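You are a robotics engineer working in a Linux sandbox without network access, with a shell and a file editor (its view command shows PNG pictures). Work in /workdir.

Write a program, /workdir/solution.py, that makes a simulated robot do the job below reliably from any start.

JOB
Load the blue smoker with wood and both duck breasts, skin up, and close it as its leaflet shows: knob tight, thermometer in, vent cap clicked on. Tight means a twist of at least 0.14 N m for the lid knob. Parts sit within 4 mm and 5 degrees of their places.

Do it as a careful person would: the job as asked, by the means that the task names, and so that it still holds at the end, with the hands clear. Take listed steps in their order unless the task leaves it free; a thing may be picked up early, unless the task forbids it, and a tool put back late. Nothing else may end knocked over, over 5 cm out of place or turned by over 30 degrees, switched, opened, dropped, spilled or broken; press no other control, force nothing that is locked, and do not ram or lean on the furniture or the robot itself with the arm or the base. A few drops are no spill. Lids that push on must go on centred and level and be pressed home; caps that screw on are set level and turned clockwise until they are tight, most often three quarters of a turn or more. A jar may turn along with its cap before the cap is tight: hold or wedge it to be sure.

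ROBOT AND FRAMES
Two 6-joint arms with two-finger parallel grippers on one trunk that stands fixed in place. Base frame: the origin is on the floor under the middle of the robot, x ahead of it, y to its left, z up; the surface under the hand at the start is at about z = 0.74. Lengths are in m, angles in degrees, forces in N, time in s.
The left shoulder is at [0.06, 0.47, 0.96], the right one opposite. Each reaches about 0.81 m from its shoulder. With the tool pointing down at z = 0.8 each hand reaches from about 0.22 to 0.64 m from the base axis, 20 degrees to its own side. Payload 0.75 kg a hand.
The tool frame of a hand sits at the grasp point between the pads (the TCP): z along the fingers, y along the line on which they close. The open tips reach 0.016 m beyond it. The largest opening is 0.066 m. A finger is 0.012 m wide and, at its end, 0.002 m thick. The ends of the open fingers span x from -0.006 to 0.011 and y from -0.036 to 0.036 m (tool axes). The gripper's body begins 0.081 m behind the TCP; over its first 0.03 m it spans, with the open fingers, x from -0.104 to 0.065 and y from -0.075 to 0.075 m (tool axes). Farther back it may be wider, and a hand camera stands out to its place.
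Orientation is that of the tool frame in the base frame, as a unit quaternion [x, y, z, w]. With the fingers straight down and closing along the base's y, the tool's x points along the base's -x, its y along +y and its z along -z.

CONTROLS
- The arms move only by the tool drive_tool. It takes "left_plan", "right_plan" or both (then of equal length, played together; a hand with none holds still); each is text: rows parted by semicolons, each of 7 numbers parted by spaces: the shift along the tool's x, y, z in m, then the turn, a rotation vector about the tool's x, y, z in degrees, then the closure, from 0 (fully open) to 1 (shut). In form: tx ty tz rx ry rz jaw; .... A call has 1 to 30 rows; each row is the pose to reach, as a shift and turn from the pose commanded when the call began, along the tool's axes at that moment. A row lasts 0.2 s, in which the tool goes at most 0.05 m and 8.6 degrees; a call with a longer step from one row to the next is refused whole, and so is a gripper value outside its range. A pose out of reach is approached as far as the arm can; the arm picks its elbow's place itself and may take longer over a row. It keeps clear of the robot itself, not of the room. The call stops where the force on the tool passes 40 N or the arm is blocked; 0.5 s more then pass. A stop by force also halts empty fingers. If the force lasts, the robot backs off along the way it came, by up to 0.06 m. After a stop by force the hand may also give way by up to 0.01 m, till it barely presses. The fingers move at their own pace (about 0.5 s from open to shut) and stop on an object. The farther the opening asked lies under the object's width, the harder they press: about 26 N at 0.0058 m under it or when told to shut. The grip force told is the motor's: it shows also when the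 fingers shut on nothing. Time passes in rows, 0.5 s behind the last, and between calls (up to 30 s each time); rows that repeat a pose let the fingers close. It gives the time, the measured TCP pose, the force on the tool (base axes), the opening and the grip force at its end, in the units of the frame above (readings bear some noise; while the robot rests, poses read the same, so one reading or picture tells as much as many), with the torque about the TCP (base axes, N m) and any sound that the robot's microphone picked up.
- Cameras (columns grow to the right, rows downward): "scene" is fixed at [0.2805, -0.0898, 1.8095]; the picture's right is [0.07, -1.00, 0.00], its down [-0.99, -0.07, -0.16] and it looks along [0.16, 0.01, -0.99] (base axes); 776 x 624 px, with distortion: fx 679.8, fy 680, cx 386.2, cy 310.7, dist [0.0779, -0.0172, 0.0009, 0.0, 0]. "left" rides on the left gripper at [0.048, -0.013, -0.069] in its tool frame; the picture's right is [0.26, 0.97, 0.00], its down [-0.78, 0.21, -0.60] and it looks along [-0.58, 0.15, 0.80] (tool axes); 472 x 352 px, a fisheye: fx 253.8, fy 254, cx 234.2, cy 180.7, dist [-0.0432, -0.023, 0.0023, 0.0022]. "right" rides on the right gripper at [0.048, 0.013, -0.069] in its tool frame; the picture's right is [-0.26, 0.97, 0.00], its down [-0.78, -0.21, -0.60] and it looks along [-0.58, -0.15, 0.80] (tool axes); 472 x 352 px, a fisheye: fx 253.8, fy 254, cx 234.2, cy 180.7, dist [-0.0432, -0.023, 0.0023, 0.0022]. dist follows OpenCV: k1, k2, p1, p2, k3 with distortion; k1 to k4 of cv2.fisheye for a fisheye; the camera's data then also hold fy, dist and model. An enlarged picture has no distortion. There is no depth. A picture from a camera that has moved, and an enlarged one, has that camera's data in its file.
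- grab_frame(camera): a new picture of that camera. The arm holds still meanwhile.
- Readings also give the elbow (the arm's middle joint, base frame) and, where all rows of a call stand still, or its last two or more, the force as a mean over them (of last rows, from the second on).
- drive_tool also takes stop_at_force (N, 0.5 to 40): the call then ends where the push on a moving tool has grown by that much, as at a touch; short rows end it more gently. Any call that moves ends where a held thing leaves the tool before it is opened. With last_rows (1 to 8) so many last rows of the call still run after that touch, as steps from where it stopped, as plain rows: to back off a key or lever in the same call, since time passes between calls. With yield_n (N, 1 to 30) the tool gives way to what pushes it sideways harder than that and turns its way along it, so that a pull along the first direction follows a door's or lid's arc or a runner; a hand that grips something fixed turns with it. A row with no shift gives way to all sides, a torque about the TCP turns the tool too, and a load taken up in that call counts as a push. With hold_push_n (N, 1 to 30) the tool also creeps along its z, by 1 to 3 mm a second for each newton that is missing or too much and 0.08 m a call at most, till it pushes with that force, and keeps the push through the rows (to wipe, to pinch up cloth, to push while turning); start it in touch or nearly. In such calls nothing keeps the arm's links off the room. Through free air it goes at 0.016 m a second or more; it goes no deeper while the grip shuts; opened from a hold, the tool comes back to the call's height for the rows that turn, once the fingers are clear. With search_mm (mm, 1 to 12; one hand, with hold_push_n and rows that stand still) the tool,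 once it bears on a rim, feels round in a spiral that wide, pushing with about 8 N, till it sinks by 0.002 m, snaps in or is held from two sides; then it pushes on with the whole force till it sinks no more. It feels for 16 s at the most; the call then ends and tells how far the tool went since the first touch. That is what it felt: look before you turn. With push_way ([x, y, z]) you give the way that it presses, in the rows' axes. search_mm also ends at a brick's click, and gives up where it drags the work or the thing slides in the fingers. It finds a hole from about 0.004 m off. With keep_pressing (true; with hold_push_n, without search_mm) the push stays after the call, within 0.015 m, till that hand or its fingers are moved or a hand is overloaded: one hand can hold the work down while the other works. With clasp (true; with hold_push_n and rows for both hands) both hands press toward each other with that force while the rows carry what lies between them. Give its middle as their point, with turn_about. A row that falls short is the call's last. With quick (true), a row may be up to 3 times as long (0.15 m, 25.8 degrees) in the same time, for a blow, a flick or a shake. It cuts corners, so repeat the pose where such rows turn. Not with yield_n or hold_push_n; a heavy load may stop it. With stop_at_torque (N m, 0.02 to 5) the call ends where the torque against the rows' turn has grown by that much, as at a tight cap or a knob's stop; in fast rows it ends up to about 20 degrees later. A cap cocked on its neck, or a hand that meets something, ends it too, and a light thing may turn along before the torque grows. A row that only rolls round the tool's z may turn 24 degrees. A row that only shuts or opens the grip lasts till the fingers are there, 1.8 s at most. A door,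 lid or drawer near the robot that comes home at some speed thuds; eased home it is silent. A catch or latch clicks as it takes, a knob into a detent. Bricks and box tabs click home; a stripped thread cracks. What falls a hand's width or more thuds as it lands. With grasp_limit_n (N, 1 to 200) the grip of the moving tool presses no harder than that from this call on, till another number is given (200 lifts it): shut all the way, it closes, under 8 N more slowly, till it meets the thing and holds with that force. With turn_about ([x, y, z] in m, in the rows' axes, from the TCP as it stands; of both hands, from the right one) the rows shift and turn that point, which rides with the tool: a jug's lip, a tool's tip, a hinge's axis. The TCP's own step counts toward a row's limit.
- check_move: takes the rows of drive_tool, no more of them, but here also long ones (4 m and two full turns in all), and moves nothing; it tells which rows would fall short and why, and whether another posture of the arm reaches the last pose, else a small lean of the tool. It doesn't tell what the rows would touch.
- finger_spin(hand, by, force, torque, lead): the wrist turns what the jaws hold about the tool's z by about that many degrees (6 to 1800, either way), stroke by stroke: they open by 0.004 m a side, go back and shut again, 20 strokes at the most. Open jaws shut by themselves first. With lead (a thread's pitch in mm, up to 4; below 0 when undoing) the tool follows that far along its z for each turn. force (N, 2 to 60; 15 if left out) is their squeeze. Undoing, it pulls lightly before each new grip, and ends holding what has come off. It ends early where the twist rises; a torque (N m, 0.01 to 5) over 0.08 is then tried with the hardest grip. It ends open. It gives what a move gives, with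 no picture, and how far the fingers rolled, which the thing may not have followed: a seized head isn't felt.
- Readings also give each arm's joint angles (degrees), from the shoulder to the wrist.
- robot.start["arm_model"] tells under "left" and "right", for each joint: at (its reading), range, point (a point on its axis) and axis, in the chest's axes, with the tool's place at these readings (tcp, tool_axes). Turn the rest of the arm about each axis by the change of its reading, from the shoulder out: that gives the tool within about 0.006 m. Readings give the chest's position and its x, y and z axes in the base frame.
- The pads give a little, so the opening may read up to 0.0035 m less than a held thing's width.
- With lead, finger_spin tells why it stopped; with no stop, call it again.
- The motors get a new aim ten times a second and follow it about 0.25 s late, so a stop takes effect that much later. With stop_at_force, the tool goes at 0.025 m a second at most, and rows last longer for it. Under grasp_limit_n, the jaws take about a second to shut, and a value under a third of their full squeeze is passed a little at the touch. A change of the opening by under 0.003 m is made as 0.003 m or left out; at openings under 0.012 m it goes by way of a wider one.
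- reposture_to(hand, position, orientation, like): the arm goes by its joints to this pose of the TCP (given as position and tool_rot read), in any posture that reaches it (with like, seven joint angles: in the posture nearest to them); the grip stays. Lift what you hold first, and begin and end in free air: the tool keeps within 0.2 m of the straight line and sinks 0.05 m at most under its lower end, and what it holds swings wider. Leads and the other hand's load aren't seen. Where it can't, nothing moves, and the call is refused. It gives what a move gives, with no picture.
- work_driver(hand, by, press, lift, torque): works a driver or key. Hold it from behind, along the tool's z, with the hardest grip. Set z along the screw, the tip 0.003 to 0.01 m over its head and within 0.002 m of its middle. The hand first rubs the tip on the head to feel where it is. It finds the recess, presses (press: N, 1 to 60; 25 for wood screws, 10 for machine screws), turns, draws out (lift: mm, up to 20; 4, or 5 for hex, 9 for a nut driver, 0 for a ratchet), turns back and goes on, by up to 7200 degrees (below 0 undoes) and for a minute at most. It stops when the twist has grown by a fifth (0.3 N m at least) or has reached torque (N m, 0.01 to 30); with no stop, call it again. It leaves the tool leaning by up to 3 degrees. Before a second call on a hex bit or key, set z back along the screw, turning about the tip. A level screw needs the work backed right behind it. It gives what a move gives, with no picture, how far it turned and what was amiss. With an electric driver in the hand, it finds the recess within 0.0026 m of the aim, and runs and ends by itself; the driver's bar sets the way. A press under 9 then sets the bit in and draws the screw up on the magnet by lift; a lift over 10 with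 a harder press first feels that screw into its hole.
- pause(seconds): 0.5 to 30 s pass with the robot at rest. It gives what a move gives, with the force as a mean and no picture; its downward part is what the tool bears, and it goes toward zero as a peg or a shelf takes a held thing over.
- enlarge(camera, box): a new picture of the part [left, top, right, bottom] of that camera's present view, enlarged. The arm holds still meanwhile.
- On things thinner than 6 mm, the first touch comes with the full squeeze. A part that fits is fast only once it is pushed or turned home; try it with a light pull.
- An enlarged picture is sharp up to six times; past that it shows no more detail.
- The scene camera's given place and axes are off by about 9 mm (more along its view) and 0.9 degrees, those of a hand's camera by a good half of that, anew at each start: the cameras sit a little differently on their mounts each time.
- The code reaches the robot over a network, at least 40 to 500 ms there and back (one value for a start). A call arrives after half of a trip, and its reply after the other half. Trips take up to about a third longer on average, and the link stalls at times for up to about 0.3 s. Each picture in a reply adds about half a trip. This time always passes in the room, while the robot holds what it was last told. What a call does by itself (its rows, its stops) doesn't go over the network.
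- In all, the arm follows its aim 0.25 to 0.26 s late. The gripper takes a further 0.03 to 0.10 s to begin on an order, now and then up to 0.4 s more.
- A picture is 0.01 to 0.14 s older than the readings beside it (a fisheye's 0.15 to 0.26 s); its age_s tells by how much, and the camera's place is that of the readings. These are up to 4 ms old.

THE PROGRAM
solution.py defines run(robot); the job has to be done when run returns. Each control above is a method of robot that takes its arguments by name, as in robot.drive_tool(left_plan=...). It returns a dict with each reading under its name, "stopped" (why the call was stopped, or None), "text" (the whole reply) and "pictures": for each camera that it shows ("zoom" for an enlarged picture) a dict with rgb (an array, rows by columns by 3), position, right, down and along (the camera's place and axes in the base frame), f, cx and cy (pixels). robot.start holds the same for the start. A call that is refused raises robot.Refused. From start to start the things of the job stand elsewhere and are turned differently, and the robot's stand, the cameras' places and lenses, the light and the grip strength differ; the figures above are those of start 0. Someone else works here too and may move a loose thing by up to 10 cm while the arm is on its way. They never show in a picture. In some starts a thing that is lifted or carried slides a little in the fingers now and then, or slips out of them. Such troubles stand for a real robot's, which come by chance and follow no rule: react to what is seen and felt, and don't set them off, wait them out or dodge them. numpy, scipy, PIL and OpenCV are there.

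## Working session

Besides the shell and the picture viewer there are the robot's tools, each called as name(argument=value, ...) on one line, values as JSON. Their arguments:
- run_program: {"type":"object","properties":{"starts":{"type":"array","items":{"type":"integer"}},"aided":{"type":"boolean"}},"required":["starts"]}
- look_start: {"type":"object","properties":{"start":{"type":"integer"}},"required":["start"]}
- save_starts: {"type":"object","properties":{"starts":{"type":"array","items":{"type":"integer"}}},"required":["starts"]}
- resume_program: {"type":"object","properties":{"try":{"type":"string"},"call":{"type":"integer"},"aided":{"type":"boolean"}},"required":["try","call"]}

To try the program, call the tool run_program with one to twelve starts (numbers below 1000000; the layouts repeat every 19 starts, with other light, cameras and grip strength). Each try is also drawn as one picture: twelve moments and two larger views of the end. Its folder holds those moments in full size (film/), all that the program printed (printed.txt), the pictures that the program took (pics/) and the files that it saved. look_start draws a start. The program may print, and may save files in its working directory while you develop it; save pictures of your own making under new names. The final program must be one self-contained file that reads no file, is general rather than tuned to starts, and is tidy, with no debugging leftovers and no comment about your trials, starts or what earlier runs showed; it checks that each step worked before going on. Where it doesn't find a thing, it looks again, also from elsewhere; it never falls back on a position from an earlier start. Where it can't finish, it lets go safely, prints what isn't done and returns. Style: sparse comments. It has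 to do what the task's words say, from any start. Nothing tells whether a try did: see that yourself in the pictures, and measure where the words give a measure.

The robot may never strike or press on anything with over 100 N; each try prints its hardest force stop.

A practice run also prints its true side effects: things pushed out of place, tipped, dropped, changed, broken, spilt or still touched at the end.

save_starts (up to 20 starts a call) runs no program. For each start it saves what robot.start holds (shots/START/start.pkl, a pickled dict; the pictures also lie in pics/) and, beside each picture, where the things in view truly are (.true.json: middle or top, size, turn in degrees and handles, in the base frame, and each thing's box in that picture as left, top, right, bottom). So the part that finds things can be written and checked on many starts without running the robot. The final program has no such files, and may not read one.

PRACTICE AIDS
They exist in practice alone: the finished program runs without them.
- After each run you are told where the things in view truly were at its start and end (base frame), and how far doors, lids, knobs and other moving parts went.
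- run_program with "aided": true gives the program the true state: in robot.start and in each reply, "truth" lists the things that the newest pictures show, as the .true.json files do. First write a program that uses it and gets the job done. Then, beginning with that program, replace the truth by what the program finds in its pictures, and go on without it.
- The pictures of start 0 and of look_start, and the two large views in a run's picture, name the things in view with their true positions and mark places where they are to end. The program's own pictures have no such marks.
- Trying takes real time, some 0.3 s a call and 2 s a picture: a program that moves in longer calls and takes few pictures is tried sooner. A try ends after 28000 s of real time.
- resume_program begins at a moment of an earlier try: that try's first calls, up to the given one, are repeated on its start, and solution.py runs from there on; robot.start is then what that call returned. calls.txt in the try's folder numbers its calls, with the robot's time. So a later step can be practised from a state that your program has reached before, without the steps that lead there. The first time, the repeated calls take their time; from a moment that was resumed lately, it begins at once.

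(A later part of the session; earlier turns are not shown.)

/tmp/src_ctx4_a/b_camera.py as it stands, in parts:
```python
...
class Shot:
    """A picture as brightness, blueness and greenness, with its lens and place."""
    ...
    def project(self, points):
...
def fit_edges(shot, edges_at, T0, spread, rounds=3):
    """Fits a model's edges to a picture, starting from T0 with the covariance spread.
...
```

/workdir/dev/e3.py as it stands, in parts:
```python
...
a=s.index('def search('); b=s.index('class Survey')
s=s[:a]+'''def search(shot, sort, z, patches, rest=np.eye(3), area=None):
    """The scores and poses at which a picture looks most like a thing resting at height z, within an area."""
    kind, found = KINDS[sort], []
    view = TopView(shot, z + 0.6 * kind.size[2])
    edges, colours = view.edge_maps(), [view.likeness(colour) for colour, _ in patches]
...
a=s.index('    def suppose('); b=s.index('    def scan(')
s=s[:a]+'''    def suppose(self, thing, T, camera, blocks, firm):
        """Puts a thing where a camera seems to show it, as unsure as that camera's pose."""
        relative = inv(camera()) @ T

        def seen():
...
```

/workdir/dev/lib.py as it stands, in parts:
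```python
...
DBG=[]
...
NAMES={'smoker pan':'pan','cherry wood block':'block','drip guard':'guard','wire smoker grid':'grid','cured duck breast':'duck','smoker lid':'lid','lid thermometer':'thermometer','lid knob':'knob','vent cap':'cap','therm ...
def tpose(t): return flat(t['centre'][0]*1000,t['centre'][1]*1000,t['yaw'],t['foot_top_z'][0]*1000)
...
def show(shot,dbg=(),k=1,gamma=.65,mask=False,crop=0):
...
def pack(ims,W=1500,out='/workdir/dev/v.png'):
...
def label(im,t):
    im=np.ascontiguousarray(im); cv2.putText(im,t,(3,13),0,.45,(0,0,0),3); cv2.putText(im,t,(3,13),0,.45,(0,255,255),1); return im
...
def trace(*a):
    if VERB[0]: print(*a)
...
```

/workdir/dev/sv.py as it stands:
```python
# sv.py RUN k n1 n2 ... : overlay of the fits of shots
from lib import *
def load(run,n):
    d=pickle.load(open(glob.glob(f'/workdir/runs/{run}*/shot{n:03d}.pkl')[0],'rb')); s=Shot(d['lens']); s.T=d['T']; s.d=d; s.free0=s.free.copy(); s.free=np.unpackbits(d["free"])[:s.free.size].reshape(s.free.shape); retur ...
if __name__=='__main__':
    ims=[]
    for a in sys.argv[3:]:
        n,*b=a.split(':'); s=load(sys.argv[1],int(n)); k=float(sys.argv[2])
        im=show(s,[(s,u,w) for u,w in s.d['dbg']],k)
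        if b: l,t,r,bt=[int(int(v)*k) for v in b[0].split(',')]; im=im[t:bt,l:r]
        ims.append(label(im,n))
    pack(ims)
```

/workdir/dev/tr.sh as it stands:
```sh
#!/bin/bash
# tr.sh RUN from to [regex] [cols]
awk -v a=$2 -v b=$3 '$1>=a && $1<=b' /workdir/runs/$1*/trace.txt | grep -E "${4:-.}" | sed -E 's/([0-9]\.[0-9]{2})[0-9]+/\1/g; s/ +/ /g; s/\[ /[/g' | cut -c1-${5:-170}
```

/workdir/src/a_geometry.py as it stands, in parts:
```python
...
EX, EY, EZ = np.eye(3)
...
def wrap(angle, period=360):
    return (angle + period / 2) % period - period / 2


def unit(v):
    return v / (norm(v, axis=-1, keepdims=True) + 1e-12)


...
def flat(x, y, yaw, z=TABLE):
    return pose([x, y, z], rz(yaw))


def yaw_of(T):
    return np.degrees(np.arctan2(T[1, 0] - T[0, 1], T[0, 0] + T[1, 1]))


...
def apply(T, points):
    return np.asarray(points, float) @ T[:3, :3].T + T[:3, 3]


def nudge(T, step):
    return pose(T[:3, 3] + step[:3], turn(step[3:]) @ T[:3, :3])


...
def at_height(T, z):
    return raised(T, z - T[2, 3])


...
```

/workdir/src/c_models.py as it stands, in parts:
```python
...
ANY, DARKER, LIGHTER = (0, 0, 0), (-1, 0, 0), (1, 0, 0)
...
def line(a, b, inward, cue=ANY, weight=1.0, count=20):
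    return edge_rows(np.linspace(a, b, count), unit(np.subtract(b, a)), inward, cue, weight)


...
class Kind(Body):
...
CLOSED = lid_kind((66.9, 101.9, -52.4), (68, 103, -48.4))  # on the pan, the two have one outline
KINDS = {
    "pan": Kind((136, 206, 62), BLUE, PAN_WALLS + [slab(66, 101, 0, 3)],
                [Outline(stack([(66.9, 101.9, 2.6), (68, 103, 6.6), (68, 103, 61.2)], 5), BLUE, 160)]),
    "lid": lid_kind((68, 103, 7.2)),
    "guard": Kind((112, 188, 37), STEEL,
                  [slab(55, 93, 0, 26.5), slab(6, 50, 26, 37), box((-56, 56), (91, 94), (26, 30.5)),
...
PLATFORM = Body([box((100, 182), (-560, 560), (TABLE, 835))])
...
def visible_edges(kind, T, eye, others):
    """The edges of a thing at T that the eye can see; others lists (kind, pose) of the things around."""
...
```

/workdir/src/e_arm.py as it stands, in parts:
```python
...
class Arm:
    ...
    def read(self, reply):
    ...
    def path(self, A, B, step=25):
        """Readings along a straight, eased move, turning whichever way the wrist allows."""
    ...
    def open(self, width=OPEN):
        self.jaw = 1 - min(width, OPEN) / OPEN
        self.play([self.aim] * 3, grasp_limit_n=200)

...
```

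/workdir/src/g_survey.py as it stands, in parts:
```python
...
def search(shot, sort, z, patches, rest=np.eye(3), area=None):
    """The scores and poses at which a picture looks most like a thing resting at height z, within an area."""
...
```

View /workdir/dev/v.png

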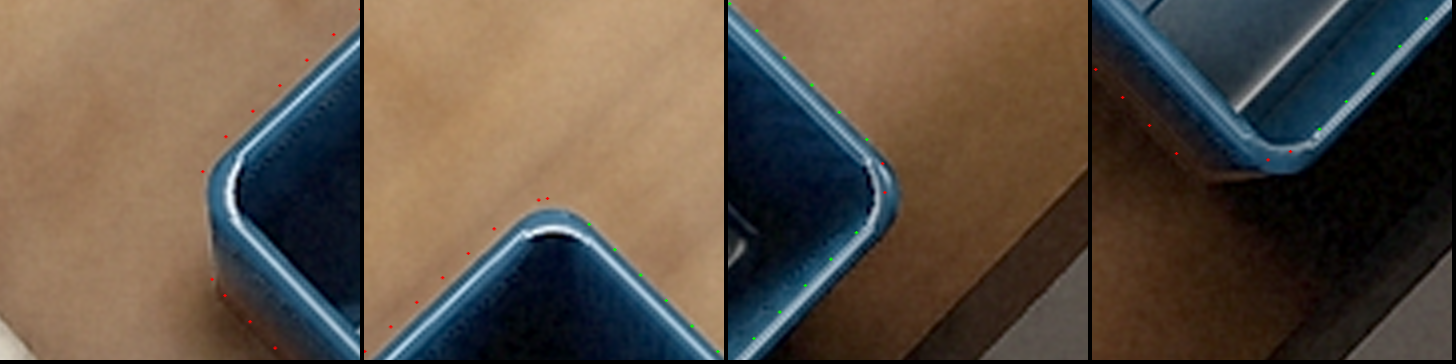

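```bash
cd /workdir/dev; ./tr.sh 034_start30 530 553 "GRASP|AUDIT|look|fit (grid|pan)|SURVEY|FIND|   as|zoom|REST|LEVEL|INSPECT" 150; echo; ./tr.sh 034_start32 402 445 "GRASP|AUDIT|look|fit (guard|pan)|SURVEY|FIND|   as|zoom|REST|LEVEL|INSPECT|stirred|lowered|stopped" 150
```

```text
530 zoom #162
530 fit pan ok 0.96 65 [0. -0. 0.5 -0. 0. -0. ] sd [0.4 0.4 1.6 0.2 0.2 0.2]
530 fit grid ok 0.77 31 [0.1 -0.5 0. 0. -0. -0.1] sd [1.6 1.6 2.2 0.9 0.7 0.8]
530 AUDIT grid vs pan err [-0. -0.2 1. ] yaw 0.0 tilt est 0.6 true 0 true rel [1. -0. 65.] yaw -180.0
534 look right #163 at [296.6 -57. 830.1] q [59.9 33. 86.4 2.6 59. -27.4]
534 fit grid ok 0.5 52 [0.1 0.3 0.1 0. 0.1 0.1] sd [0.7 0.7 0.6 0.7 0.4 0.5]
534 fit grid ok 0.52 55 [0.1 0.6 0. -0.2 0.2 -0.1] sd [0.8 2.1 2.1 3.1 0.7 0.8]
534 fit grid ok 0.5 47 [-0. 0.4 -1.2 -0.2 0.7 -0.3] sd [1.4 5.1 5. 7.5 1.5 1.6]
534 fit grid ok 0.49 43 [-0.1 0.4 -1.1 -0. 0.7 -0.3] sd [2.8 11. 11. 16.5 3.3 3.3]
534 fit pan ok 0.9 15 [-0. 0.1 -0.1 0. 0. 0. ] sd [0.8 0.8 1.4 0.7 0.6 0.3]
534 AUDIT grid vs pan err [-0.2 0.4 0.9] yaw -0.1 tilt est 0.4 true 0 true rel [1. -0. 64.] yaw -180.0
535 zoom #164
535 fit pan ok 0.96 66 [-0. -0. 0.7 -0. 0. 0. ] sd [0.3 0.3 1.6 0.2 0.2 0.1]
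535 fit grid ok 0.73 31 [-0.1 -0.2 0.1 0. -0. 0. ] sd [1.6 1.6 2.1 0.8 0.6 0.8]
535 AUDIT grid vs pan err [0.6 0.2 0.9] yaw -0.1 tilt est 0.4 true 0 true rel [1. -1. 64.] yaw -180.0
540 REST grid 0.33
541 look right #165 at [297.9 -55.7 811.9] q [59.9 35.2 86.5 2.4 56.8 -27.1]
541 fit grid ok 0.49 51 [0.1 0.9 0.2 0.1 0.3 -0.2] sd [2.1 2.1 2.1 2.1 2. 2. ]
541 fit grid ok 0.5 51 [0.1 0.9 0.2 0.1 0.2 -0.2] sd [2.1 2.9 2.9 3.7 2.1 2.1]
541 fit grid ok 0.5 51 [0.1 1. 0.2 0.1 0.2 -0.2] sd [2.4 5.4 5.4 7.8 2.5 2.5]
541 fit grid ok 0.41 34 [1. 4. 8.8 0.5 -3.9 1. ] sd [3.4 11.2 11.2 16.6 3.9 3.9]
541 LEVEL grid 0.3 [0.4 0.5] 0.5
541 AUDIT grid vs pan err [0.2 0.5 1. ] yaw -0.4 tilt est 0.5 true 0 true rel [-1. 1. 46.] yaw -180.0
545 look right #166 at [298.1 -56.9 863.5] q [59.9 30.3 84.2 2.2 64. -27. ]
545 fit pan ok 0.92 53 [1. -0.6 -1.9 -0.1 -0.4 -0. ] sd [1.1 1.1 1.3 0.5 0.5 0.3]
545 fit grid ok 0.39 52 [-0.8 0.4 -0.1 0. -0. -0.6] sd [2.1 2.1 0.6 0.4 0.4 2. ]
545 fit grid ok 0.47 91 [-0.7 0.1 3.1 0. 0.3 0. ] sd [5. 5. 2.1 0.7 0.6 4.5]
545 AUDIT grid vs pan err [-0.3 0.6 0.6] yaw 0.6 tilt est 0.4 true 0 true rel [-1. 1. 46.] yaw 179.0
548 SURVEY #167
548 fit pan BAD 0.74 121 [0.1 0.2 0.6 -0. 0. 0. ] sd [0.3 0.3 1.6 0.2 0.2 0.1]
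549 zoom #168
549 fit pan ok 0.96 156 [-0. 0. 1.2 0. 0. 0. ] sd [1.5 1.5 1.6 0.2 0.2 0.7]
549 fit grid BAD 0.3 84 [-0.3 -0.1 -0.5 -0. 0. 0.2] sd [2.8 2.9 1.6 0.3 0.2 1.7]
549 fit grid BAD 0.31 81 [-0.3 0.5 -0.4 -0. 0. 0.1] sd [4.9 4.9 1.6 0.3 0.2 4.3]
549 INSPECT grid 0 [-1.6 0.5 46.6] 1.7 0.4
549 AUDIT grid vs pan err [-0.3 0.6 0.6] yaw 0.6 tilt est 0.4 true 0 true rel [-1. 1. 46.] yaw 179.0
550 SURVEY #169
550 FIND grid area [(0.74, array([300., -54.]), 0), (0.51, array([280., 74.]), 0), (0.47, array([276., -188.]), 0), (0.42, array([204., -72.]), 0)]
551 zoom #170
551 fit grid BAD 0.3 78 [-2.3 -2.9 -0.7 -0. 0. 1.7] sd [7.9 7.9 1.6 0.2 0.2 3.3]
551 fit grid BAD 0.31 82 [-14.3 -3.1 -1. 0. 0. 1.8] sd [7.9 7.9 1.6 0.2 0.2 3.3]
551 fit grid BAD 0.26 41 [3.6 -3.8 -0. -0. 0. 1.8] sd [7.9 7.9 1.6 0.2 0.2 3.3]
551 as 0 [300. -54. 786.4] pan True 0.06 -> [300. -54. 786.4] 0
551 fit grid ok 0.58 128 [-1.4 -3.4 -4. -0.5 0.6 1.8] sd [7.9 7.9 4.3 7. 7. 3.3]
551 fit grid BAD 0.39 96 [-23.1 -2.9 -2.4 -0.6 -5.2 1.7] sd [7.9 7.9 4.3 7. 7. 3.3]
551 fit grid ok 0.48 112 [1.1 -4.3 -4.7 1.6 -5.6 1.6] sd [7.9 7.9 4.3 7. 7. 3.3]
551 as 0 [299.9 -53.8 780.3] None False 0.54 -> [298.5 -57.2 776.9] 1
551 fit grid ok 0.79 33 [0.9 0.4 0.5 -1.3 -5.9 1.8] sd [7.9 7.9 4.3 7. 7. 3.3]
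551 fit grid ok 0.56 43 [-15.9 -2.1 1.1 0.7 5.5 1.7] sd [7.9 7.9 4.3 7. 7. 3.3]
551 fit grid BAD 0.58 12 [-1.8 0.1 0.2 -0.4 -3.1 1.8] sd [7.9 7.9 4.3 7. 7. 3.3]
551 as 0 [299.5 -52.6 740. ] None False 0.75 -> [300.4 -52.2 740.5] 6
551 fit grid BAD 0.38 100 [-1.8 -4.6 -5.4 -2. -1.1 1.7] sd [7.9 7.9 4.3 7. 7. 3.3]
551 fit grid ok 0.45 96 [-11.5 -4.7 -0.9 0.4 4.2 1.8] sd [7.9 7.9 4.3 7. 7. 3.3]
551 fit grid BAD 0.4 71 [3.3 -5.6 -1. -0.3 -2.6 2. ] sd [7.9 7.9 4.3 7. 7. 3.3]
551 as 13 [299.8 -53.4 792.1] None False 0.41 -> [300.3 -58.5 791.8] 14
551 AUDIT grid vs world err [0.8 3.1 -45.6] yaw -0.2 tilt est 6.1 true 0 
551 fit pan BAD 0.77 125 [0.2 0.2 0.7 -0. 0. 0. ] sd [0.4 0.4 1.6 0.2 0.2 0.1]
552 zoom #171
552 fit pan ok 0.96 156 [0. -0. 1.1 0. 0. 0. ] sd [1.5 1.6 1.6 0.2 0.2 0.7]
553 SURVEY #172
553 fit pan BAD 0.75 123 [0.2 0.3 0.7 -0. 0. 0. ] sd [0.4 0.4 1.6 0.2 0.2 0.1]

402 zoom #125
402 fit pan ok 0.75 119 [-0.1 -0.1 0.3 0. 0. 0. ] sd [1.7 1.5 2.1 0.1 0.2 0.7]
402 INSPECT block 1 0.88 [0.6 58.5 3.4] 2.6 0.4
402 AUDIT block 1 vs pan err [1.5 -0.1 -0.1] yaw -0.4 tilt est 0.2 true 0 true rel [1. 57. 3.5] yaw 0.0
402 INSPECT block 2 0.91 [-0.1 -55.4 3.1] 0.6 1.6
402 AUDIT block 2 vs pan err [1.6 0.4 -0.5] yaw -0.6 tilt est 0.1 true 0 true rel [-0. -57. 3.5] yaw 179.0
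402 INSPECT block 3 0.9 [-0.2 -0.7 3.3] 0.7 0.4
402 AUDIT block 3 vs pan err [1.3 0.2 -0.2] yaw 0.6 tilt est 0.2 true 0 true rel [-0. -2. 3.5] yaw -1.0
402 GRASP guard right (-90, 0, 10) [305. -396.3 740. ]
405 look right #126 at [306.1 -394.1 916.2] q [17.6 -11.6 132. 0.5 57. -70.6]
405 fit guard ok 0.86 124 [0.4 0.6 0.9 0.1 -0. 0. ] sd [1.6 1.6 1.3 0.3 0.4 0.3]
405 fit pan ok 0.64 86 [-0.2 0. -1.6 -0.2 0. 0. ] sd [1.5 1. 1.7 0.3 0.3 0.3]
407 look right #127 at [306.1 -391.8 841.3] q [18.1 -0.9 138.2 0.6 39.9 -69.6]
407 fit pan ok 0.99 48 [0. -0.2 -0.7 -0.1 0. -0. ] sd [1.7 1.2 1.6 0.3 0.3 0.3]
407 fit guard ok 0.88 87 [-0.3 0.2 -0.3 0. -0. -0.1] sd [1. 1. 0.9 0.2 0.3 0.5]
409 look right #128 at [306.2 -393.6 807.4] q [18. 5.4 140. -0. 31.8 -69.6]
409 fit guard ok 0.84 76 [-0.5 0. -0.7 0. 0. -0.1] sd [0.9 0.9 0.8 0.2 0.3 0.5]
415 look right #129 at [303.9 -393.6 784. ] q [17.9 10.2 140.9 0.7 26.5 -70.2]
415 fit guard ok 0.77 63 [-0.3 0.1 -0.1 0. 0. 0. ] sd [0.7 0.8 0.7 0.2 0.3 0.3]
415 AUDIT guard vs world err [-8.2 -3. 0.5] yaw -0.4 tilt est 0.0 true 0 
418 look right #130 at [303.6 -393.7 804.8] q [17.8 5.9 140.3 0.8 31.6 -70.4]
418 fit guard ok 0.87 56 [0. 0.9 -0.1 -0.1 -0.1 0.1] sd [1. 1.3 1.3 2.1 1.5 1.5]
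423 look right #131 at [292.5 1.6 859.9] q [64.1 40.5 67.2 0.6 70. -113.7]
423 fit guard ok 0.7 43 [-0.2 0.1 0.1 0.1 0.1 0. ] sd [0.6 0.4 0.5 0.4 0.6 0.4]
423 fit pan BAD 0.0 0 [0. 0. 0. 0. 0. 0.] sd [0.9 0.9 0.6 0.2 0.3 0.4]
423 fit pan BAD 0.0 0 [0. 0. 0. 0. 0. 0.] sd [4.7 4.7 2.1 0.6 0.6 4. ]
423 AUDIT guard vs pan err [2. 0.5 0.2] yaw -0.0 tilt est 0.2 true 0 true rel [-0. -3. 75.5] yaw 0.0
424 zoom #132
424 fit pan ok 0.92 67 [-1.5 -0. 0. 0. -0. -0.1] sd [1. 0.8 2.1 0.1 0.2 0.3]
424 fit guard ok 0.83 31 [0.1 -2.3 0.1 0.1 0. -0. ] sd [1.8 1.7 2.3 0.4 0.4 0.8]
424 AUDIT guard vs pan err [3.5 -1.7 0.1] yaw 0.0 tilt est 0.1 true 0 true rel [-0. -3. 75.5] yaw 0.0
429 look right #133 at [293.1 2.5 811.3] q [64.2 44.5 69.6 0.2 63.3 -113.3]
429 fit guard BAD 0.13 11 [-0. 1.3 0.1 -0.1 -0. 0.3] sd [0.7 0.8 0.6 0.4 0.6 0.4]
429 fit guard BAD 0.28 18 [-1.4 -0.3 0.8 -0.1 -0.7 0.1] sd [2.1 1. 2.1 0.7 3.1 0.7]
429 fit guard ok 0.64 40 [-1.7 3. 7.4 3.2 0.4 0.3] sd [5.1 1.5 5. 1.6 7.5 1.5]
429 fit guard ok 0.62 37 [11. 2.9 7.4 3.3 0.5 0.2] sd [11. 2.9 11. 3.3 16.5 3.3]
429 fit pan ok 0.77 29 [0.1 0.3 0.6 -0. -0.1 0.1] sd [0.6 0.7 0.6 0.2 0.3 0.2]
429 AUDIT guard vs pan err [2. -5.5 9.5] yaw 0.1 tilt est 3.3 true 23 true rel [-6. -2. 24.5] yaw 0.0
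430 zoom #134
430 fit pan ok 0.91 60 [-0.5 0.4 0.6 -0. -0. -0.1] sd [0.7 0.4 2.1 0.1 0.2 0.2]
430 fit guard BAD 0.41 23 [-2.6 2.9 0. -0.1 -0.1 -1.3] sd [1.8 1.6 2.3 0.4 0.4 0.9]
430 AUDIT guard vs pan err [2.2 -5.6 9.4] yaw 0.2 tilt est 3.3 true 23 true rel [-6. -2. 24.5] yaw 0.0
434 look right #135 at [294.5 2.9 810.2] q [64.8 45.3 68.2 -1.8 64.6 -111.8]
434 fit guard ok 0.57 36 [-0.9 1. -0. 0. 0.2 0. ] sd [1.6 1.6 0.6 0.4 0.6 0.9]
434 fit pan ok 0.85 31 [0. 0.3 0.1 -0. 0. 0.1] sd [0.5 0.5 0.5 0.2 0.2 0.2]
434 AUDIT guard vs pan err [1.3 -5.4 8.8] yaw -0.0 tilt est 2.2 true 23 true rel [-7. 0. 24.5] yaw 0.0
435 zoom #136
435 fit pan ok 0.91 59 [-0.4 0.3 0.6 -0. -0. -0.1] sd [0.7 0.4 2.1 0.1 0.2 0.2]
435 fit guard ok 0.6 31 [-2.8 2.1 -0.1 -0.1 -0.1 -0.9] sd [1.8 1.6 2.3 0.4 0.4 1. ]
435 AUDIT guard vs pan err [-1.3 -3.4 8.6] yaw -0.9 tilt est 2.2 true 23 true rel [-7. 0. 24.5] yaw 0.0
439 look right #137 at [295.9 2.8 809.5] q [64.5 45.6 67.9 -1.2 64.8 -113.3]
439 fit guard ok 0.39 28 [0.2 -1.1 0.3 -0. -0.1 -0.7] sd [0.7 0.7 0.6 0.4 0.6 0.5]
439 fit guard ok 0.61 44 [1.3 -1.5 1.5 0.2 1.4 -0.4] sd [2.1 0.9 2.1 0.7 3.1 0.8]
439 fit guard ok 0.64 41 [1.5 -2.1 1.2 1.3 1.2 0. ] sd [5.1 1.5 5. 1.6 7.5 1.6]
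439 fit guard ok 0.65 42 [1.6 -2.1 1.2 1.3 1.2 0.2] sd [11. 2.9 11. 3.3 16.5 3.4]
439 fit pan ok 0.86 30 [-0. 0.1 -0. -0. 0. 0. ] sd [0.5 0.4 0.4 0.2 0.2 0.2]
439 AUDIT guard vs pan err [0.5 -4.9 9.4] yaw -0.4 tilt est 2.1 true 23 true rel [-7. 1. 24.5] yaw 0.0
440 zoom #138
440 fit pan ok 0.9 59 [-0.2 0.2 0.3 -0. -0. -0. ] sd [0.7 0.3 2.1 0.1 0.2 0.1]
440 fit guard BAD 0.48 26 [-3.3 1. -0. -0. -0.2 -0.8] sd [1.8 1.6 2.3 0.4 0.4 0.9]
440 AUDIT guard vs pan err [0.6 -4.9 9.4] yaw -0.4 tilt est 2.1 true 23 true rel [-7. 1. 24.5] yaw 0.0
441 play right 7 dev [-0.7 -5. -0.5 1.2 1.1 -0.6] F [-1. -2.1 -0.1] w 15.1 {} stopped in row 5 (right hand): the force on the tool passed its limit at
441 !!! the right arm stopped: stopped in row 5 (right hand): the force on the tool passed its limit at 40 N (the readings are from after the stop); t
443 play right 8 dev [0. 4.3 0.8 -0.5 -1. 0.1] F [-0.6 1.2 1.1] w 0.0 {} stopped in row 6 (right hand): the held thing left the tool; the commanded po
```

```bash
cd /workdir/dev; python3 - <<'E'
from lib import *
from sv import load
ims=[]
for run,n,k in (('034_start30',168,.62),('034_start32',132,.62),('034_start32',134,.62),('034_start32',131,1),('034_start32',133,1),('034_start32',125,.55)):
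    s=load(run,n); ims.append(label(show(s,[(s,u,w) for u,w in s.d['dbg']],k,.9),str(n)))
pack(ims)
E
./tr.sh 034_start32 423 441 "play|miss" 150 | head -30
```

```text
425 play right 10 dev [-0.1 -0. 0.1 -0.6 0.3 -0. ] F [1.6 -1.4 8.1] w 14.8 {} 
425 miss [1.1 -0.1 3.3 0.2 -0.4 -0.2] q [-0. -0.5 0.2 -0.3 -0.1 0.3] way [0 0 0 0 1 0]
426 play right 4 dev [-0.1 -0.2 0.2 -0.6 0.5 0.5] F [-6.9 -18.7 9.8] w 13.8 {} 
426 miss [1.3 -0.7 2.2 -0.1 -0.4 -0.1] q [-0. -0.3 0. -0.4 0.1 0.2] way [0 0 0 0 1 1]
427 play right 2 dev [-0.1 -0.3 0.2 -0.7 0.6 0.5] F [-6.9 -17.3 11.1] w 13.8 {} 
427 miss [1.3 -0.6 2.2 -0.1 -0.3 -0.1] q [-0. -0.2 -0. -0.4 0.2 0.2] way [0 0 0 0 1 1]
428 play right 2 dev [-0.2 -0.5 0.2 -0.9 0.6 0.6] F [-1.4 -7.8 14. ] w 13.8 {} 
428 miss [1.4 -0.6 2.2 -0.1 -0.4 -0.1] q [-0. -0.2 -0. -0.4 0.2 0.2] way [0 0 0 0 1 1]
431 play right 6 dev [-0.2 -0.9 0.2 0.2 0.8 -0.4] F [-10.9 -25.8 15.9] w 13.8 {} 
431 miss [1.7 1.6 8.4 0.3 -0.1 -0. ] q [-0.1 -0.5 -0.7 0.1 1. -0.2] way [0 0 1 1 0 0]
432 play right 5 dev [-0.3 -1.7 0.1 0.1 0.7 -0.4] F [-5.3 -10.5 21. ] w 13.8 {} 
432 miss [1.9 1.4 8.5 0.7 -0.3 0. ] q [-0.1 -0.9 -0.1 0. 0.2 -0.2] way [0 0 1 1 1 0]
433 play right 4 dev [-0.2 -2.3 0.1 -0.2 0.6 -0.2] F [-7.4 -18.9 24.4] w 14.0 {} 
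433 miss [2.1 1.4 8.3 0.6 -0.6 -0. ] q [-0. -0.9 0. -0.3 0. 0.2] way [0 0 1 1 1 0]
436 play right 6 dev [0.2 -2.7 -0.2 -0. 0.3 0.7] F [-7.9 -9.7 27.2] w 14.0 {} 
436 miss [-0.4 3.8 7.7 1. 0. -0.4] q [0. -0.7 -0.3 0.5 0.1 0.3] way [1 0 1 0 0 1]
437 play right 5 dev [0.2 -3.3 -0.2 0.3 -0.1 0.6] F [-7.3 -10.4 28.6] w 14.3 {} 
437 miss [-0.2 3.7 7.4 1.1 -0.2 -0.2] q [0.1 -0.8 -0. 0.3 -0.3 0.1] way [1 0 1 1 0 1]
438 play right 4 dev [0.2 -3.8 -0.2 0.4 -0.2 0.4] F [-7.8 -10.4 30.4] w 14.3 {} 
438 miss [-0. 3.7 7.2 1.1 -0.2 0.1] q [0.1 -0.8 -0. 0.3 -0.3 -0.1] way [1 0 1 1 0 1]
441 play right 7 dev [-0.7 -5. -0.5 1.2 1.1 -0.6] F [-1. -2.1 -0.1] w 15.1 {} stopped in row 5 (right hand): the force on the tool passed its limit at
```

View /workdir/dev/v.png

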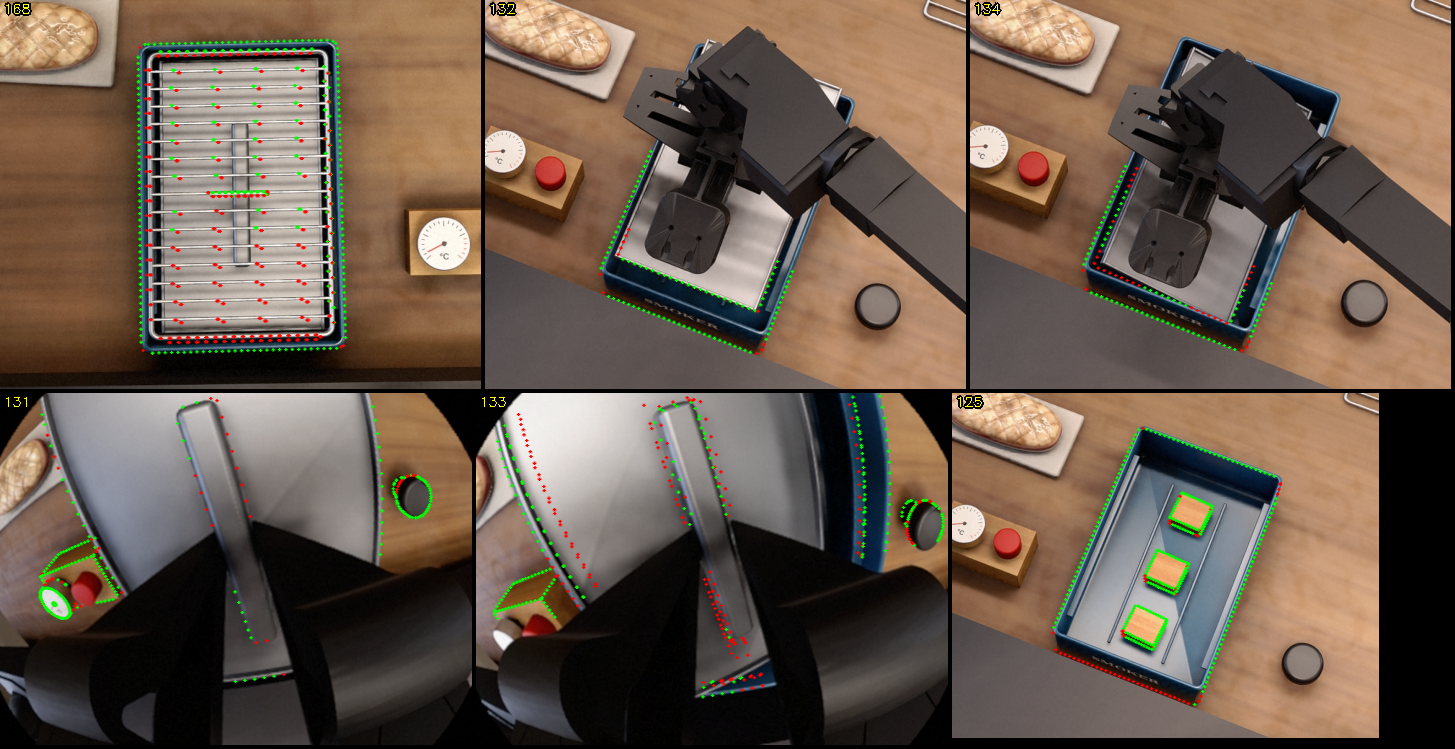

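```bash
cd /workdir/dev; cat > zs.py <<'E'
# effect of the scene zoom on in-hand error: AUDIT before / after
import sys,re,glob,numpy as np
np.set_printoptions(precision=1,suppress=True,linewidth=200)
R={}
for d in sorted(glob.glob('/workdir/runs/03[0-9]*')+glob.glob('/workdir/runs/029*')):
    L=open(d+'/trace.txt').read().split('\n')
    for i,l in enumerate(L):
        if ' zoom #' in l and 'AUDIT' in L[i-1] and 'vs pan' in L[i-1]:
            nxt=[m for m in L[i+1:i+5] if 'AUDIT' in m]
            if not nxt or 'INSPECT' in ' '.join(L[i+1:i+5]): continue
            g=lambda s:(s.split()[2],np.array(re.search(r'err \[(.*?)\]',s).group(1).split(),float),np.array(re.search(r'true rel \[(.*?)\]',s).group(1).split(),float))
            try: (n,a,t),(m,b,_)=g(L[i-1]),g(nxt[0])
            except Exception: continue
            if n==m: R.setdefault((n,t[2]>{'guard':50,'grid':70,'lid':70,'duck':65}[n]),[]).append(np.r_[a[:2],b[:2]])
for k,v in sorted(R.items()):
    v=np.array(v); print(k,len(v),'rms before/after',np.sqrt((v**2).mean(0)),'mean',v.mean(0),'max',abs(v).max(0))
E
python3 zs.py
cat > bench.py <<'E'
# collects zoom shots that show a sort well
from lib import *
from sv import load
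import os
def collect(runs,sort,per=4,fish=False,cond=None):
    out=[]
    for run in runs:
        c=[]
        for f in sorted(glob.glob(f'/workdir/runs/{run}*/shot*.pkl')):
            d=pickle.load(open(f,'rb'))
            if (d['lens'].get('model')=='fisheye')!=fish or (not fish and d['lens']['f']<1300): continue
            s,T,p=d['state'][sort]; tr=[t for t in d['truth'] if NAMES.get(t['name'])==sort]
            if not tr or norm(np.array(tr[0]['centre'][:2])*1000-T[:2,3])>25 or abs(tr[0]['foot_top_z'][0]*1000-T[2,3])>4 or (sort=='pan' and p): continue
            if cond and not cond(d): continue
            sh=Shot(d['lens']); sh.T=d['T']; u=sh.project(apply(T,KINDS[sort].wire))
            if fish or ((u>0)&(u<sh.size)).all(): c.append(int(f[-7:-4]))
        out+=[(run,c[i]) for i in sorted(set(np.linspace(0,len(c)-1,per).astype(int)))] if c else []
    return out
RUNS=[os.path.basename(d) for d in sorted(glob.glob('/workdir/runs/03[0-9]*')+glob.glob('/workdir/runs/029*'))]
if __name__=='__main__':
    S={s:collect(RUNS,s,6 if s=='pan' else 4) for s in ('pan','grid','guard')}; pickle.dump(S,open('sets.pkl','wb')); print({k:len(v) for k,v in S.items()})
E
time python3 bench.py
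```

```text
('duck', np.False_) 71 rms before/after [1.4 0.8 1.4 0.8] mean [ 0.6 -0.4  0.6 -0.3] max [4. 2. 4. 2.]
('duck', np.True_) 37 rms before/after [1.1 1.  1.1 0.8] mean [ 0.6 -0.5  0.7 -0.4] max [2.9 2.9 2.7 1.4]
('grid', np.False_) 39 rms before/after [1.4 1.1 1.5 1.1] mean [0.1 0.3 0.  0.2] max [3.5 2.4 3.5 2.4]
('grid', np.True_) 18 rms before/after [1.  1.2 1.1 1.1] mean [0.4 0.1 0.3 0.4] max [2.2 2.4 2.6 2.3]
('guard', np.False_) 66 rms before/after [1.4 1.4 1.  1.3] mean [0.1 0.1 0.1 0. ] max [4.5 5.5 3.2 5.6]
('guard', np.True_) 27 rms before/after [1.6 1.4 1.1 1.3] mean [0.7 0.1 0.3 0.5] max [3.7 4.2 3.7 3.7]
('lid', np.False_) 26 rms before/after [1.  1.1 1.1 1. ] mean [-0.4 -0.1 -0.6 -0.2] max [3.3 2.5 2.7 2.4]
('lid', np.True_) 17 rms before/after [1.2 1.2 1.1 0.7] mean [-0.4  0.  -0.6  0.1] max [4.3 3.1 3.4 1.8]
{'pan': 114, 'grid': 62, 'guard': 73}
real	1m3.669s
user	0m35.205s
sys	0m11.302s
```

```bash
cd /workdir/dev; cat > cal.py <<'E'
# true scene camera per run, from small things and their true places
from lib import *
from sv import load
from bench import RUNS
from scipy.optimize import least_squares
import os
CAM=pickle.load(open('cams.pkl','rb')) if os.path.exists('cams.pkl') else {}
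def others(s,name): return [(CLOSED if n=='lid' and s.d['state']['pan'][2] else KINDS[k],T) for n,(k,T,p) in s.d['state'].items() if n!=name and norm(T[:2,3]-[400,0])>1e-6]
def truth_of(s,name):
    k,T,p=s.d['state'][name]; c=[t for t in s.d['truth'] if NAMES.get(t['name'])==k]
    if not c: return None
    t=min(c,key=lambda t:norm(np.array(t['centre'][:2])*1000-T[:2,3]))
    return t if norm(np.array(t['centre'][:2])*1000-T[:2,3])<28 and t['tilt']<2 and abs(t['foot_top_z'][0]*1000-T[2,3])<4 else None
if __name__=='__main__':
  for run in RUNS:
    if run in CAM: continue
    seen=set(); P=[];D=[];W=[]
    for f in sorted(glob.glob(f'/workdir/runs/{run}/shot*.pkl')):
        d=pickle.load(open(f,'rb'))
        if d['lens'].get('model')=='fisheye': continue
        s=None
        for name,(k,T,p) in d['state'].items():
            if k in('pan','grid','duck','board') or p in('left','right'): continue
            class S: pass
            S.d=d; t=truth_of(S,name)
            if not t or (k,tuple(t['centre']),d['lens']['f']>1300) in seen: continue
            s=s or load(run,int(f[-7:-4])); eye=s.T[:3,3]; o=others(s,name); kind=KINDS[k]
            if k=='lid' and d['state']['pan'][2]: continue
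            step,_,share,count=fit_edges(s,lambda U:visible_edges(kind,U,eye,o),T,np.diag([1.5,1.5,3,.01,.01,1.5])**2,2)
            if share>.78 and count>.6*len(visible_edges(kind,T,eye,[])):
                seen.add((k,tuple(t['centre']),d['lens']['f']>1300)); h=[0,0,.8*kind.size[2]]
                D.append(unit(apply(inv(s.T),apply(nudge(T,step),h)))); P.append(apply(tpose(t),h)); T0=s.T; W.append(k)
    D=np.array(D);P=np.array(P)
    res=lambda v:np.r_[((unit(apply(inv(nudge(T0,v)),P))-D)[:,:2]*1050).ravel(),v[:3]/25]
    r=least_squares(res,np.zeros(6),loss='soft_l1',f_scale=.6); CAM[run]=nudge(T0,r.x)
    print(run,len(P),r.x,'rms %.2f'%np.sqrt((r.fun[:-3]**2).mean()),flush=True); pickle.dump(CAM,open('cams.pkl','wb'))
E
time python3 cal.py
```

```text
029_start2 38 [ 9.6   4.36  0.29 -0.24  0.5   0.07] rms 0.43
029_start4 41 [ 2.03 -0.14 -0.6  -0.04  0.13 -0.17] rms 0.43
030_start24 13 [-3.34  1.36 -7.16 -0.16 -0.68 -0.24] rms 0.46
030_start40 31 [ 9.37  2.71  4.65 -0.24  0.49 -0.01] rms 0.44
031_start22 36 [ 3.2   2.29  2.13 -0.28  0.46 -0.39] rms 0.40
031_start26 35 [ -0.92 -13.34   1.32   0.54  -0.01  -0.13] rms 0.50
031_start31 42 [-2.85  4.71 -0.41 -0.13  0.09  0.48] rms 0.42
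031_start36 32 [ 5.85 -3.51  0.64  0.22  0.05 -0.02] rms 0.35
032_start20 22 [ 5.3  -0.5   1.77  0.11  0.47  0.15] rms 0.47bash:  9823 Killed                     python3 cal.py

real	9m1.754s
user	1m6.452s
sys	2m20.986s
```

```bash
cd /workdir/dev; free -m | head -2; df -h /workdir | tail -1; sed -i 's/^            if share>.78/            DBG.clear()\n            if share>.78/' cal.py; time python3 cal.py
```

```text
               total        used        free      shared  buff/cache   available
Mem:            3984         292        3774          13          83        3692
/dev/vda        252G   13G   69G  16% /
032_start21 35 [-2.99  2.7  -5.46 -0.13 -0.26 -0.07] rms 0.32
032_start28 26 [ 2.92  8.99  0.28 -0.37  0.19 -0.13] rms 0.48
032_start33 28 [10.7   3.37 -1.85 -0.13  0.39  0.67] rms 0.46
033_start20 35 [0.36 0.42 0.4  0.02 0.06 0.04] rms 0.45
033_start25 40 [-3.22  1.75 -8.47 -0.13 -0.32 -0.57] rms 0.32
033_start29 38 [ 3.92 -5.64 -8.04  0.28 -0.13 -0.35] rms 0.38
033_start37 34 [-4.42  1.31 -3.22  0.04 -0.13  0.07] rms 0.34
034_start27 38 [-0.72 -6.24  0.05  0.34  0.11  0.86] rms 0.36
034_start30 17 [ 1.93  5.69 -0.76 -0.17  0.13  0.63] rms 0.34
034_start32 26 [ 8.21  5.8  -6.26 -0.26  0.02  0.34] rms 0.27
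034_start38 27 [-4.85  0.54 -4.59  0.1  -0.05  0.69] rms 0.33
real	1m5.644s
user	1m39.610s
sys	0m4.207s
```

```bash
cd /workdir/dev; cat > bt.py <<'E'
from lib import *
from sv import load
from cal import CAM,others,truth_of
S=pickle.load(open('sets.pkl','rb'))
PLATFORM.tone=(-0.3,0,0)
def bench(sort,variants,show_worst=0,starts=((2,1.5,.7),(-2,-1.5,-.7),(0,0,0)),sub=1,tilt=.2):
    R={k:[] for k in variants}; names=[]
    for run,n in S[sort][::sub]:
        s=load(run,n); t=truth_of(s,sort)
        if not t: continue
        G=CAM[run]@inv(s.T); s.T=CAM[run]; eye=s.T[:3,3]; T=tpose(t)
        T=flat(*T[:2,3],yaw_of(T)+wrap(yaw_of(G@s.d['state'][sort][1])-yaw_of(T),180),T[2,3])
        o=[(k,at_height(G@U,U[2,3])) for k,U in others(s,sort)]; names.append((run,n,T[:3,3].round()))
        for k,(kind,plat) in variants.items():
            oo=o+[(PLATFORM,np.eye(4))]*plat; r=[]
            for dx,dy,da in starts:
                U=nudge(T,np.array([dx,dy,0,0,0,da])); ray=np.r_[U[:3,3]-eye,0,0,0]*.3/200
                step,_,share,count=fit_edges(s,lambda V:visible_edges(kind,V,eye,oo),U,np.diag([2,2,.4,tilt,tilt,1])**2+np.outer(ray,ray),2); DBG.clear()
                V=nudge(U,step); m=[0,0,kind.size[2]*.8]; a,b=apply(V,m),apply(T,m); a=eye+(a-eye)*(b[2]-eye[2])/(a[2]-eye[2])
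                r.append(np.r_[(a-b)[:2],share,step[2]])
            R[k].append(r)
    for k,r in R.items():
        r=np.array(r); e=norm(r[...,:2],axis=2)
        print('%-14s mean'%k,r[...,:2].mean((0,1)),'rms',np.sqrt((r[...,:2]**2).mean((0,1))),'>1.5: %.2f >2: %.2f max %.1f'%((e>1.5).mean(),(e>2).mean(),e.max()),'share pct',np.percentile(r[...,2],[0,5,25,50]),'dz %.1f sd %.1f'%(r[...,3].mean(),r[...,3].std()),flush=True)
        for i in np.argsort(-e.max(1))[:show_worst]: print('     ',*names[i],r[i,:,:3].round(1).tolist())
    return R,names
E
cat > b1.py <<'E'
from bt import *
def rim(x,y,z,cue,w,n=(26,16)):
    return [l for s in (-1,1) for l in (line([s*x,-y+6,z],[s*x,y-6,z],-s*EX,cue,w,n[0]),line([-x+6,s*y,z],[x-6,s*y,z],-s*EY,cue,w,n[1]))]
def pan(marks): 
    k=KINDS['pan']; return Kind(k.size,k.tone,k.solids,k.outlines,marks)
bench('pan',{'base':(KINDS['pan'],0),'plat':(KINDS['pan'],1),'inner64.5':(pan(rim(64.5,99.5,62,DARKER,1)),1),'inner65':(pan(rim(65,100,62,DARKER,1)),1)},5)
E
time python3 b1.py
```

```text
base           mean [-0.41 -0.11] rms [1.   0.85] >1.5: 0.18 >2: 0.16 max 4.0 share pct [0.   0.54 0.77 0.89] dz 0.7 sd 1.0
      031_start22 199 [303. -35. 740.] [[1.7, 3.0, 0.5], [-3.1, 2.5, 0.7], [-0.2, 2.8, 0.7]]
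      032_start20 171 [294. -60. 740.] [[-0.4, -3.6, 0.9], [-0.4, -3.6, 0.8], [-0.4, -3.5, 0.9]]
      032_start28 186 [296.   1. 740.] [[-0.5, -3.5, 0.9], [-0.5, -3.5, 0.9], [-0.5, -3.5, 0.9]]
      033_start25 140 [298.  16. 740.] [[2.7, -2.2, 0.7], [2.4, -2.2, 0.7], [-0.4, -2.1, 0.6]]
      033_start25 199 [298.  16. 740.] [[2.8, 1.5, 0.6], [2.7, -2.2, 0.7], [2.8, -0.2, 0.6]]
plat           mean [-0.28 -0.12] rms [0.87 0.85] >1.5: 0.17 >2: 0.12 max 4.0 share pct [0.   0.54 0.77 0.9 ] dz 0.6 sd 1.1
      031_start22 199 [303. -35. 740.] [[1.7, 3.0, 0.5], [-3.1, 2.5, 0.7], [-0.2, 2.8, 0.7]]
      032_start20 171 [294. -60. 740.] [[-0.4, -3.6, 0.9], [-0.4, -3.6, 0.8], [-0.4, -3.5, 0.9]]
      032_start28 186 [296.   1. 740.] [[-0.5, -3.5, 0.9], [-0.5, -3.5, 0.9], [-0.5, -3.5, 0.9]]
      033_start25 140 [298.  16. 740.] [[2.7, -2.2, 0.7], [2.4, -2.2, 0.7], [-0.4, -2.1, 0.6]]
      033_start25 199 [298.  16. 740.] [[2.8, 1.5, 0.6], [2.7, -2.2, 0.7], [2.8, -0.2, 0.6]]
inner64.5      mean [-0.33 -0.04] rms [0.9  0.72] >1.5: 0.12 >2: 0.10 max 4.2 share pct [0.   0.43 0.61 0.7 ] dz 0.8 sd 1.1
      031_start22 199 [303. -35. 740.] [[1.7, 3.0, 0.5], [-3.1, 2.8, 0.8], [-0.2, 2.8, 0.7]]
      032_start21 217 [299. -35. 740.] [[4.0, -0.1, 0.7], [4.0, -0.4, 0.7], [4.0, -0.2, 0.7]]
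      032_start28 186 [296.   1. 740.] [[-0.4, 1.6, 0.7], [-0.5, -3.6, 0.7], [-0.4, 1.6, 0.7]]
      033_start25 140 [298.  16. 740.] [[-0.7, -0.5, 0.4], [2.7, -2.2, 0.5], [-0.7, -0.4, 0.4]]
      033_start25 199 [298.  16. 740.] [[2.8, 1.5, 0.6], [2.6, -2.3, 0.7], [2.8, -0.2, 0.6]]
inner65        mean [-0.27 -0.01] rms [0.89 0.69] >1.5: 0.11 >2: 0.09 max 4.5 share pct [0.   0.53 0.74 0.8 ] dz 0.8 sd 1.2
      032_start21 217 [299. -35. 740.] [[4.5, -0.1, 0.6], [4.5, -0.4, 0.7], [4.5, -0.2, 0.6]]
      031_start22 199 [303. -35. 740.] [[1.7, 3.0, 0.5], [-3.2, 2.8, 0.7], [-0.2, 2.8, 0.7]]
      032_start28 186 [296.   1. 740.] [[-0.4, 1.6, 0.7], [-0.5, -3.6, 0.7], [-0.4, 1.6, 0.7]]
      032_start20 171 [294. -60. 740.] [[-0.4, 0.3, 0.8], [-0.5, -3.5, 0.8], [-0.4, 0.3, 0.8]]
      033_start29 241 [299.  17. 740.] [[2.3, -0.5, 0.7], [-3.2, -0.4, 0.8], [0.2, -0.5, 0.8]]
real	0m43.957s
user	1m25.638s
sys	0m0.226s
```

```bash
cd /workdir/dev; cat > b2.py <<'E'
from bt import *
ims=[]
for run,n in [('031_start22',199),('032_start20',171),('032_start28',186),('033_start25',140),('033_start29',241),('032_start21',217)]:
    s=load(run,n); T=tpose(truth_of(s,'pan')); s.T=CAM[run]
    u=s.project(apply(T,KINDS['pan'].wire)); lo=np.maximum(0,u.min(0)-15).astype(int); hi=(u.max(0)+15).astype(int)
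    im=show(s,(),1,.8)
    for p in s.project(apply(T,visible_edges(KINDS['pan'],T,s.T[:3,3],[])[::4,:3])): cv2.circle(im,tuple((p*8).astype(int).tolist()),6,(0,255,0),-1,cv2.LINE_AA,3)
    im=im[lo[1]:hi[1],lo[0]:hi[0]]; k=490/max(im.shape); ims.append(label(cv2.resize(im,None,fx=k,fy=k,interpolation=cv2.INTER_AREA),run+':%d'%n))
pack(ims)
E
python3 b2.py
```

```text
(no output)
```

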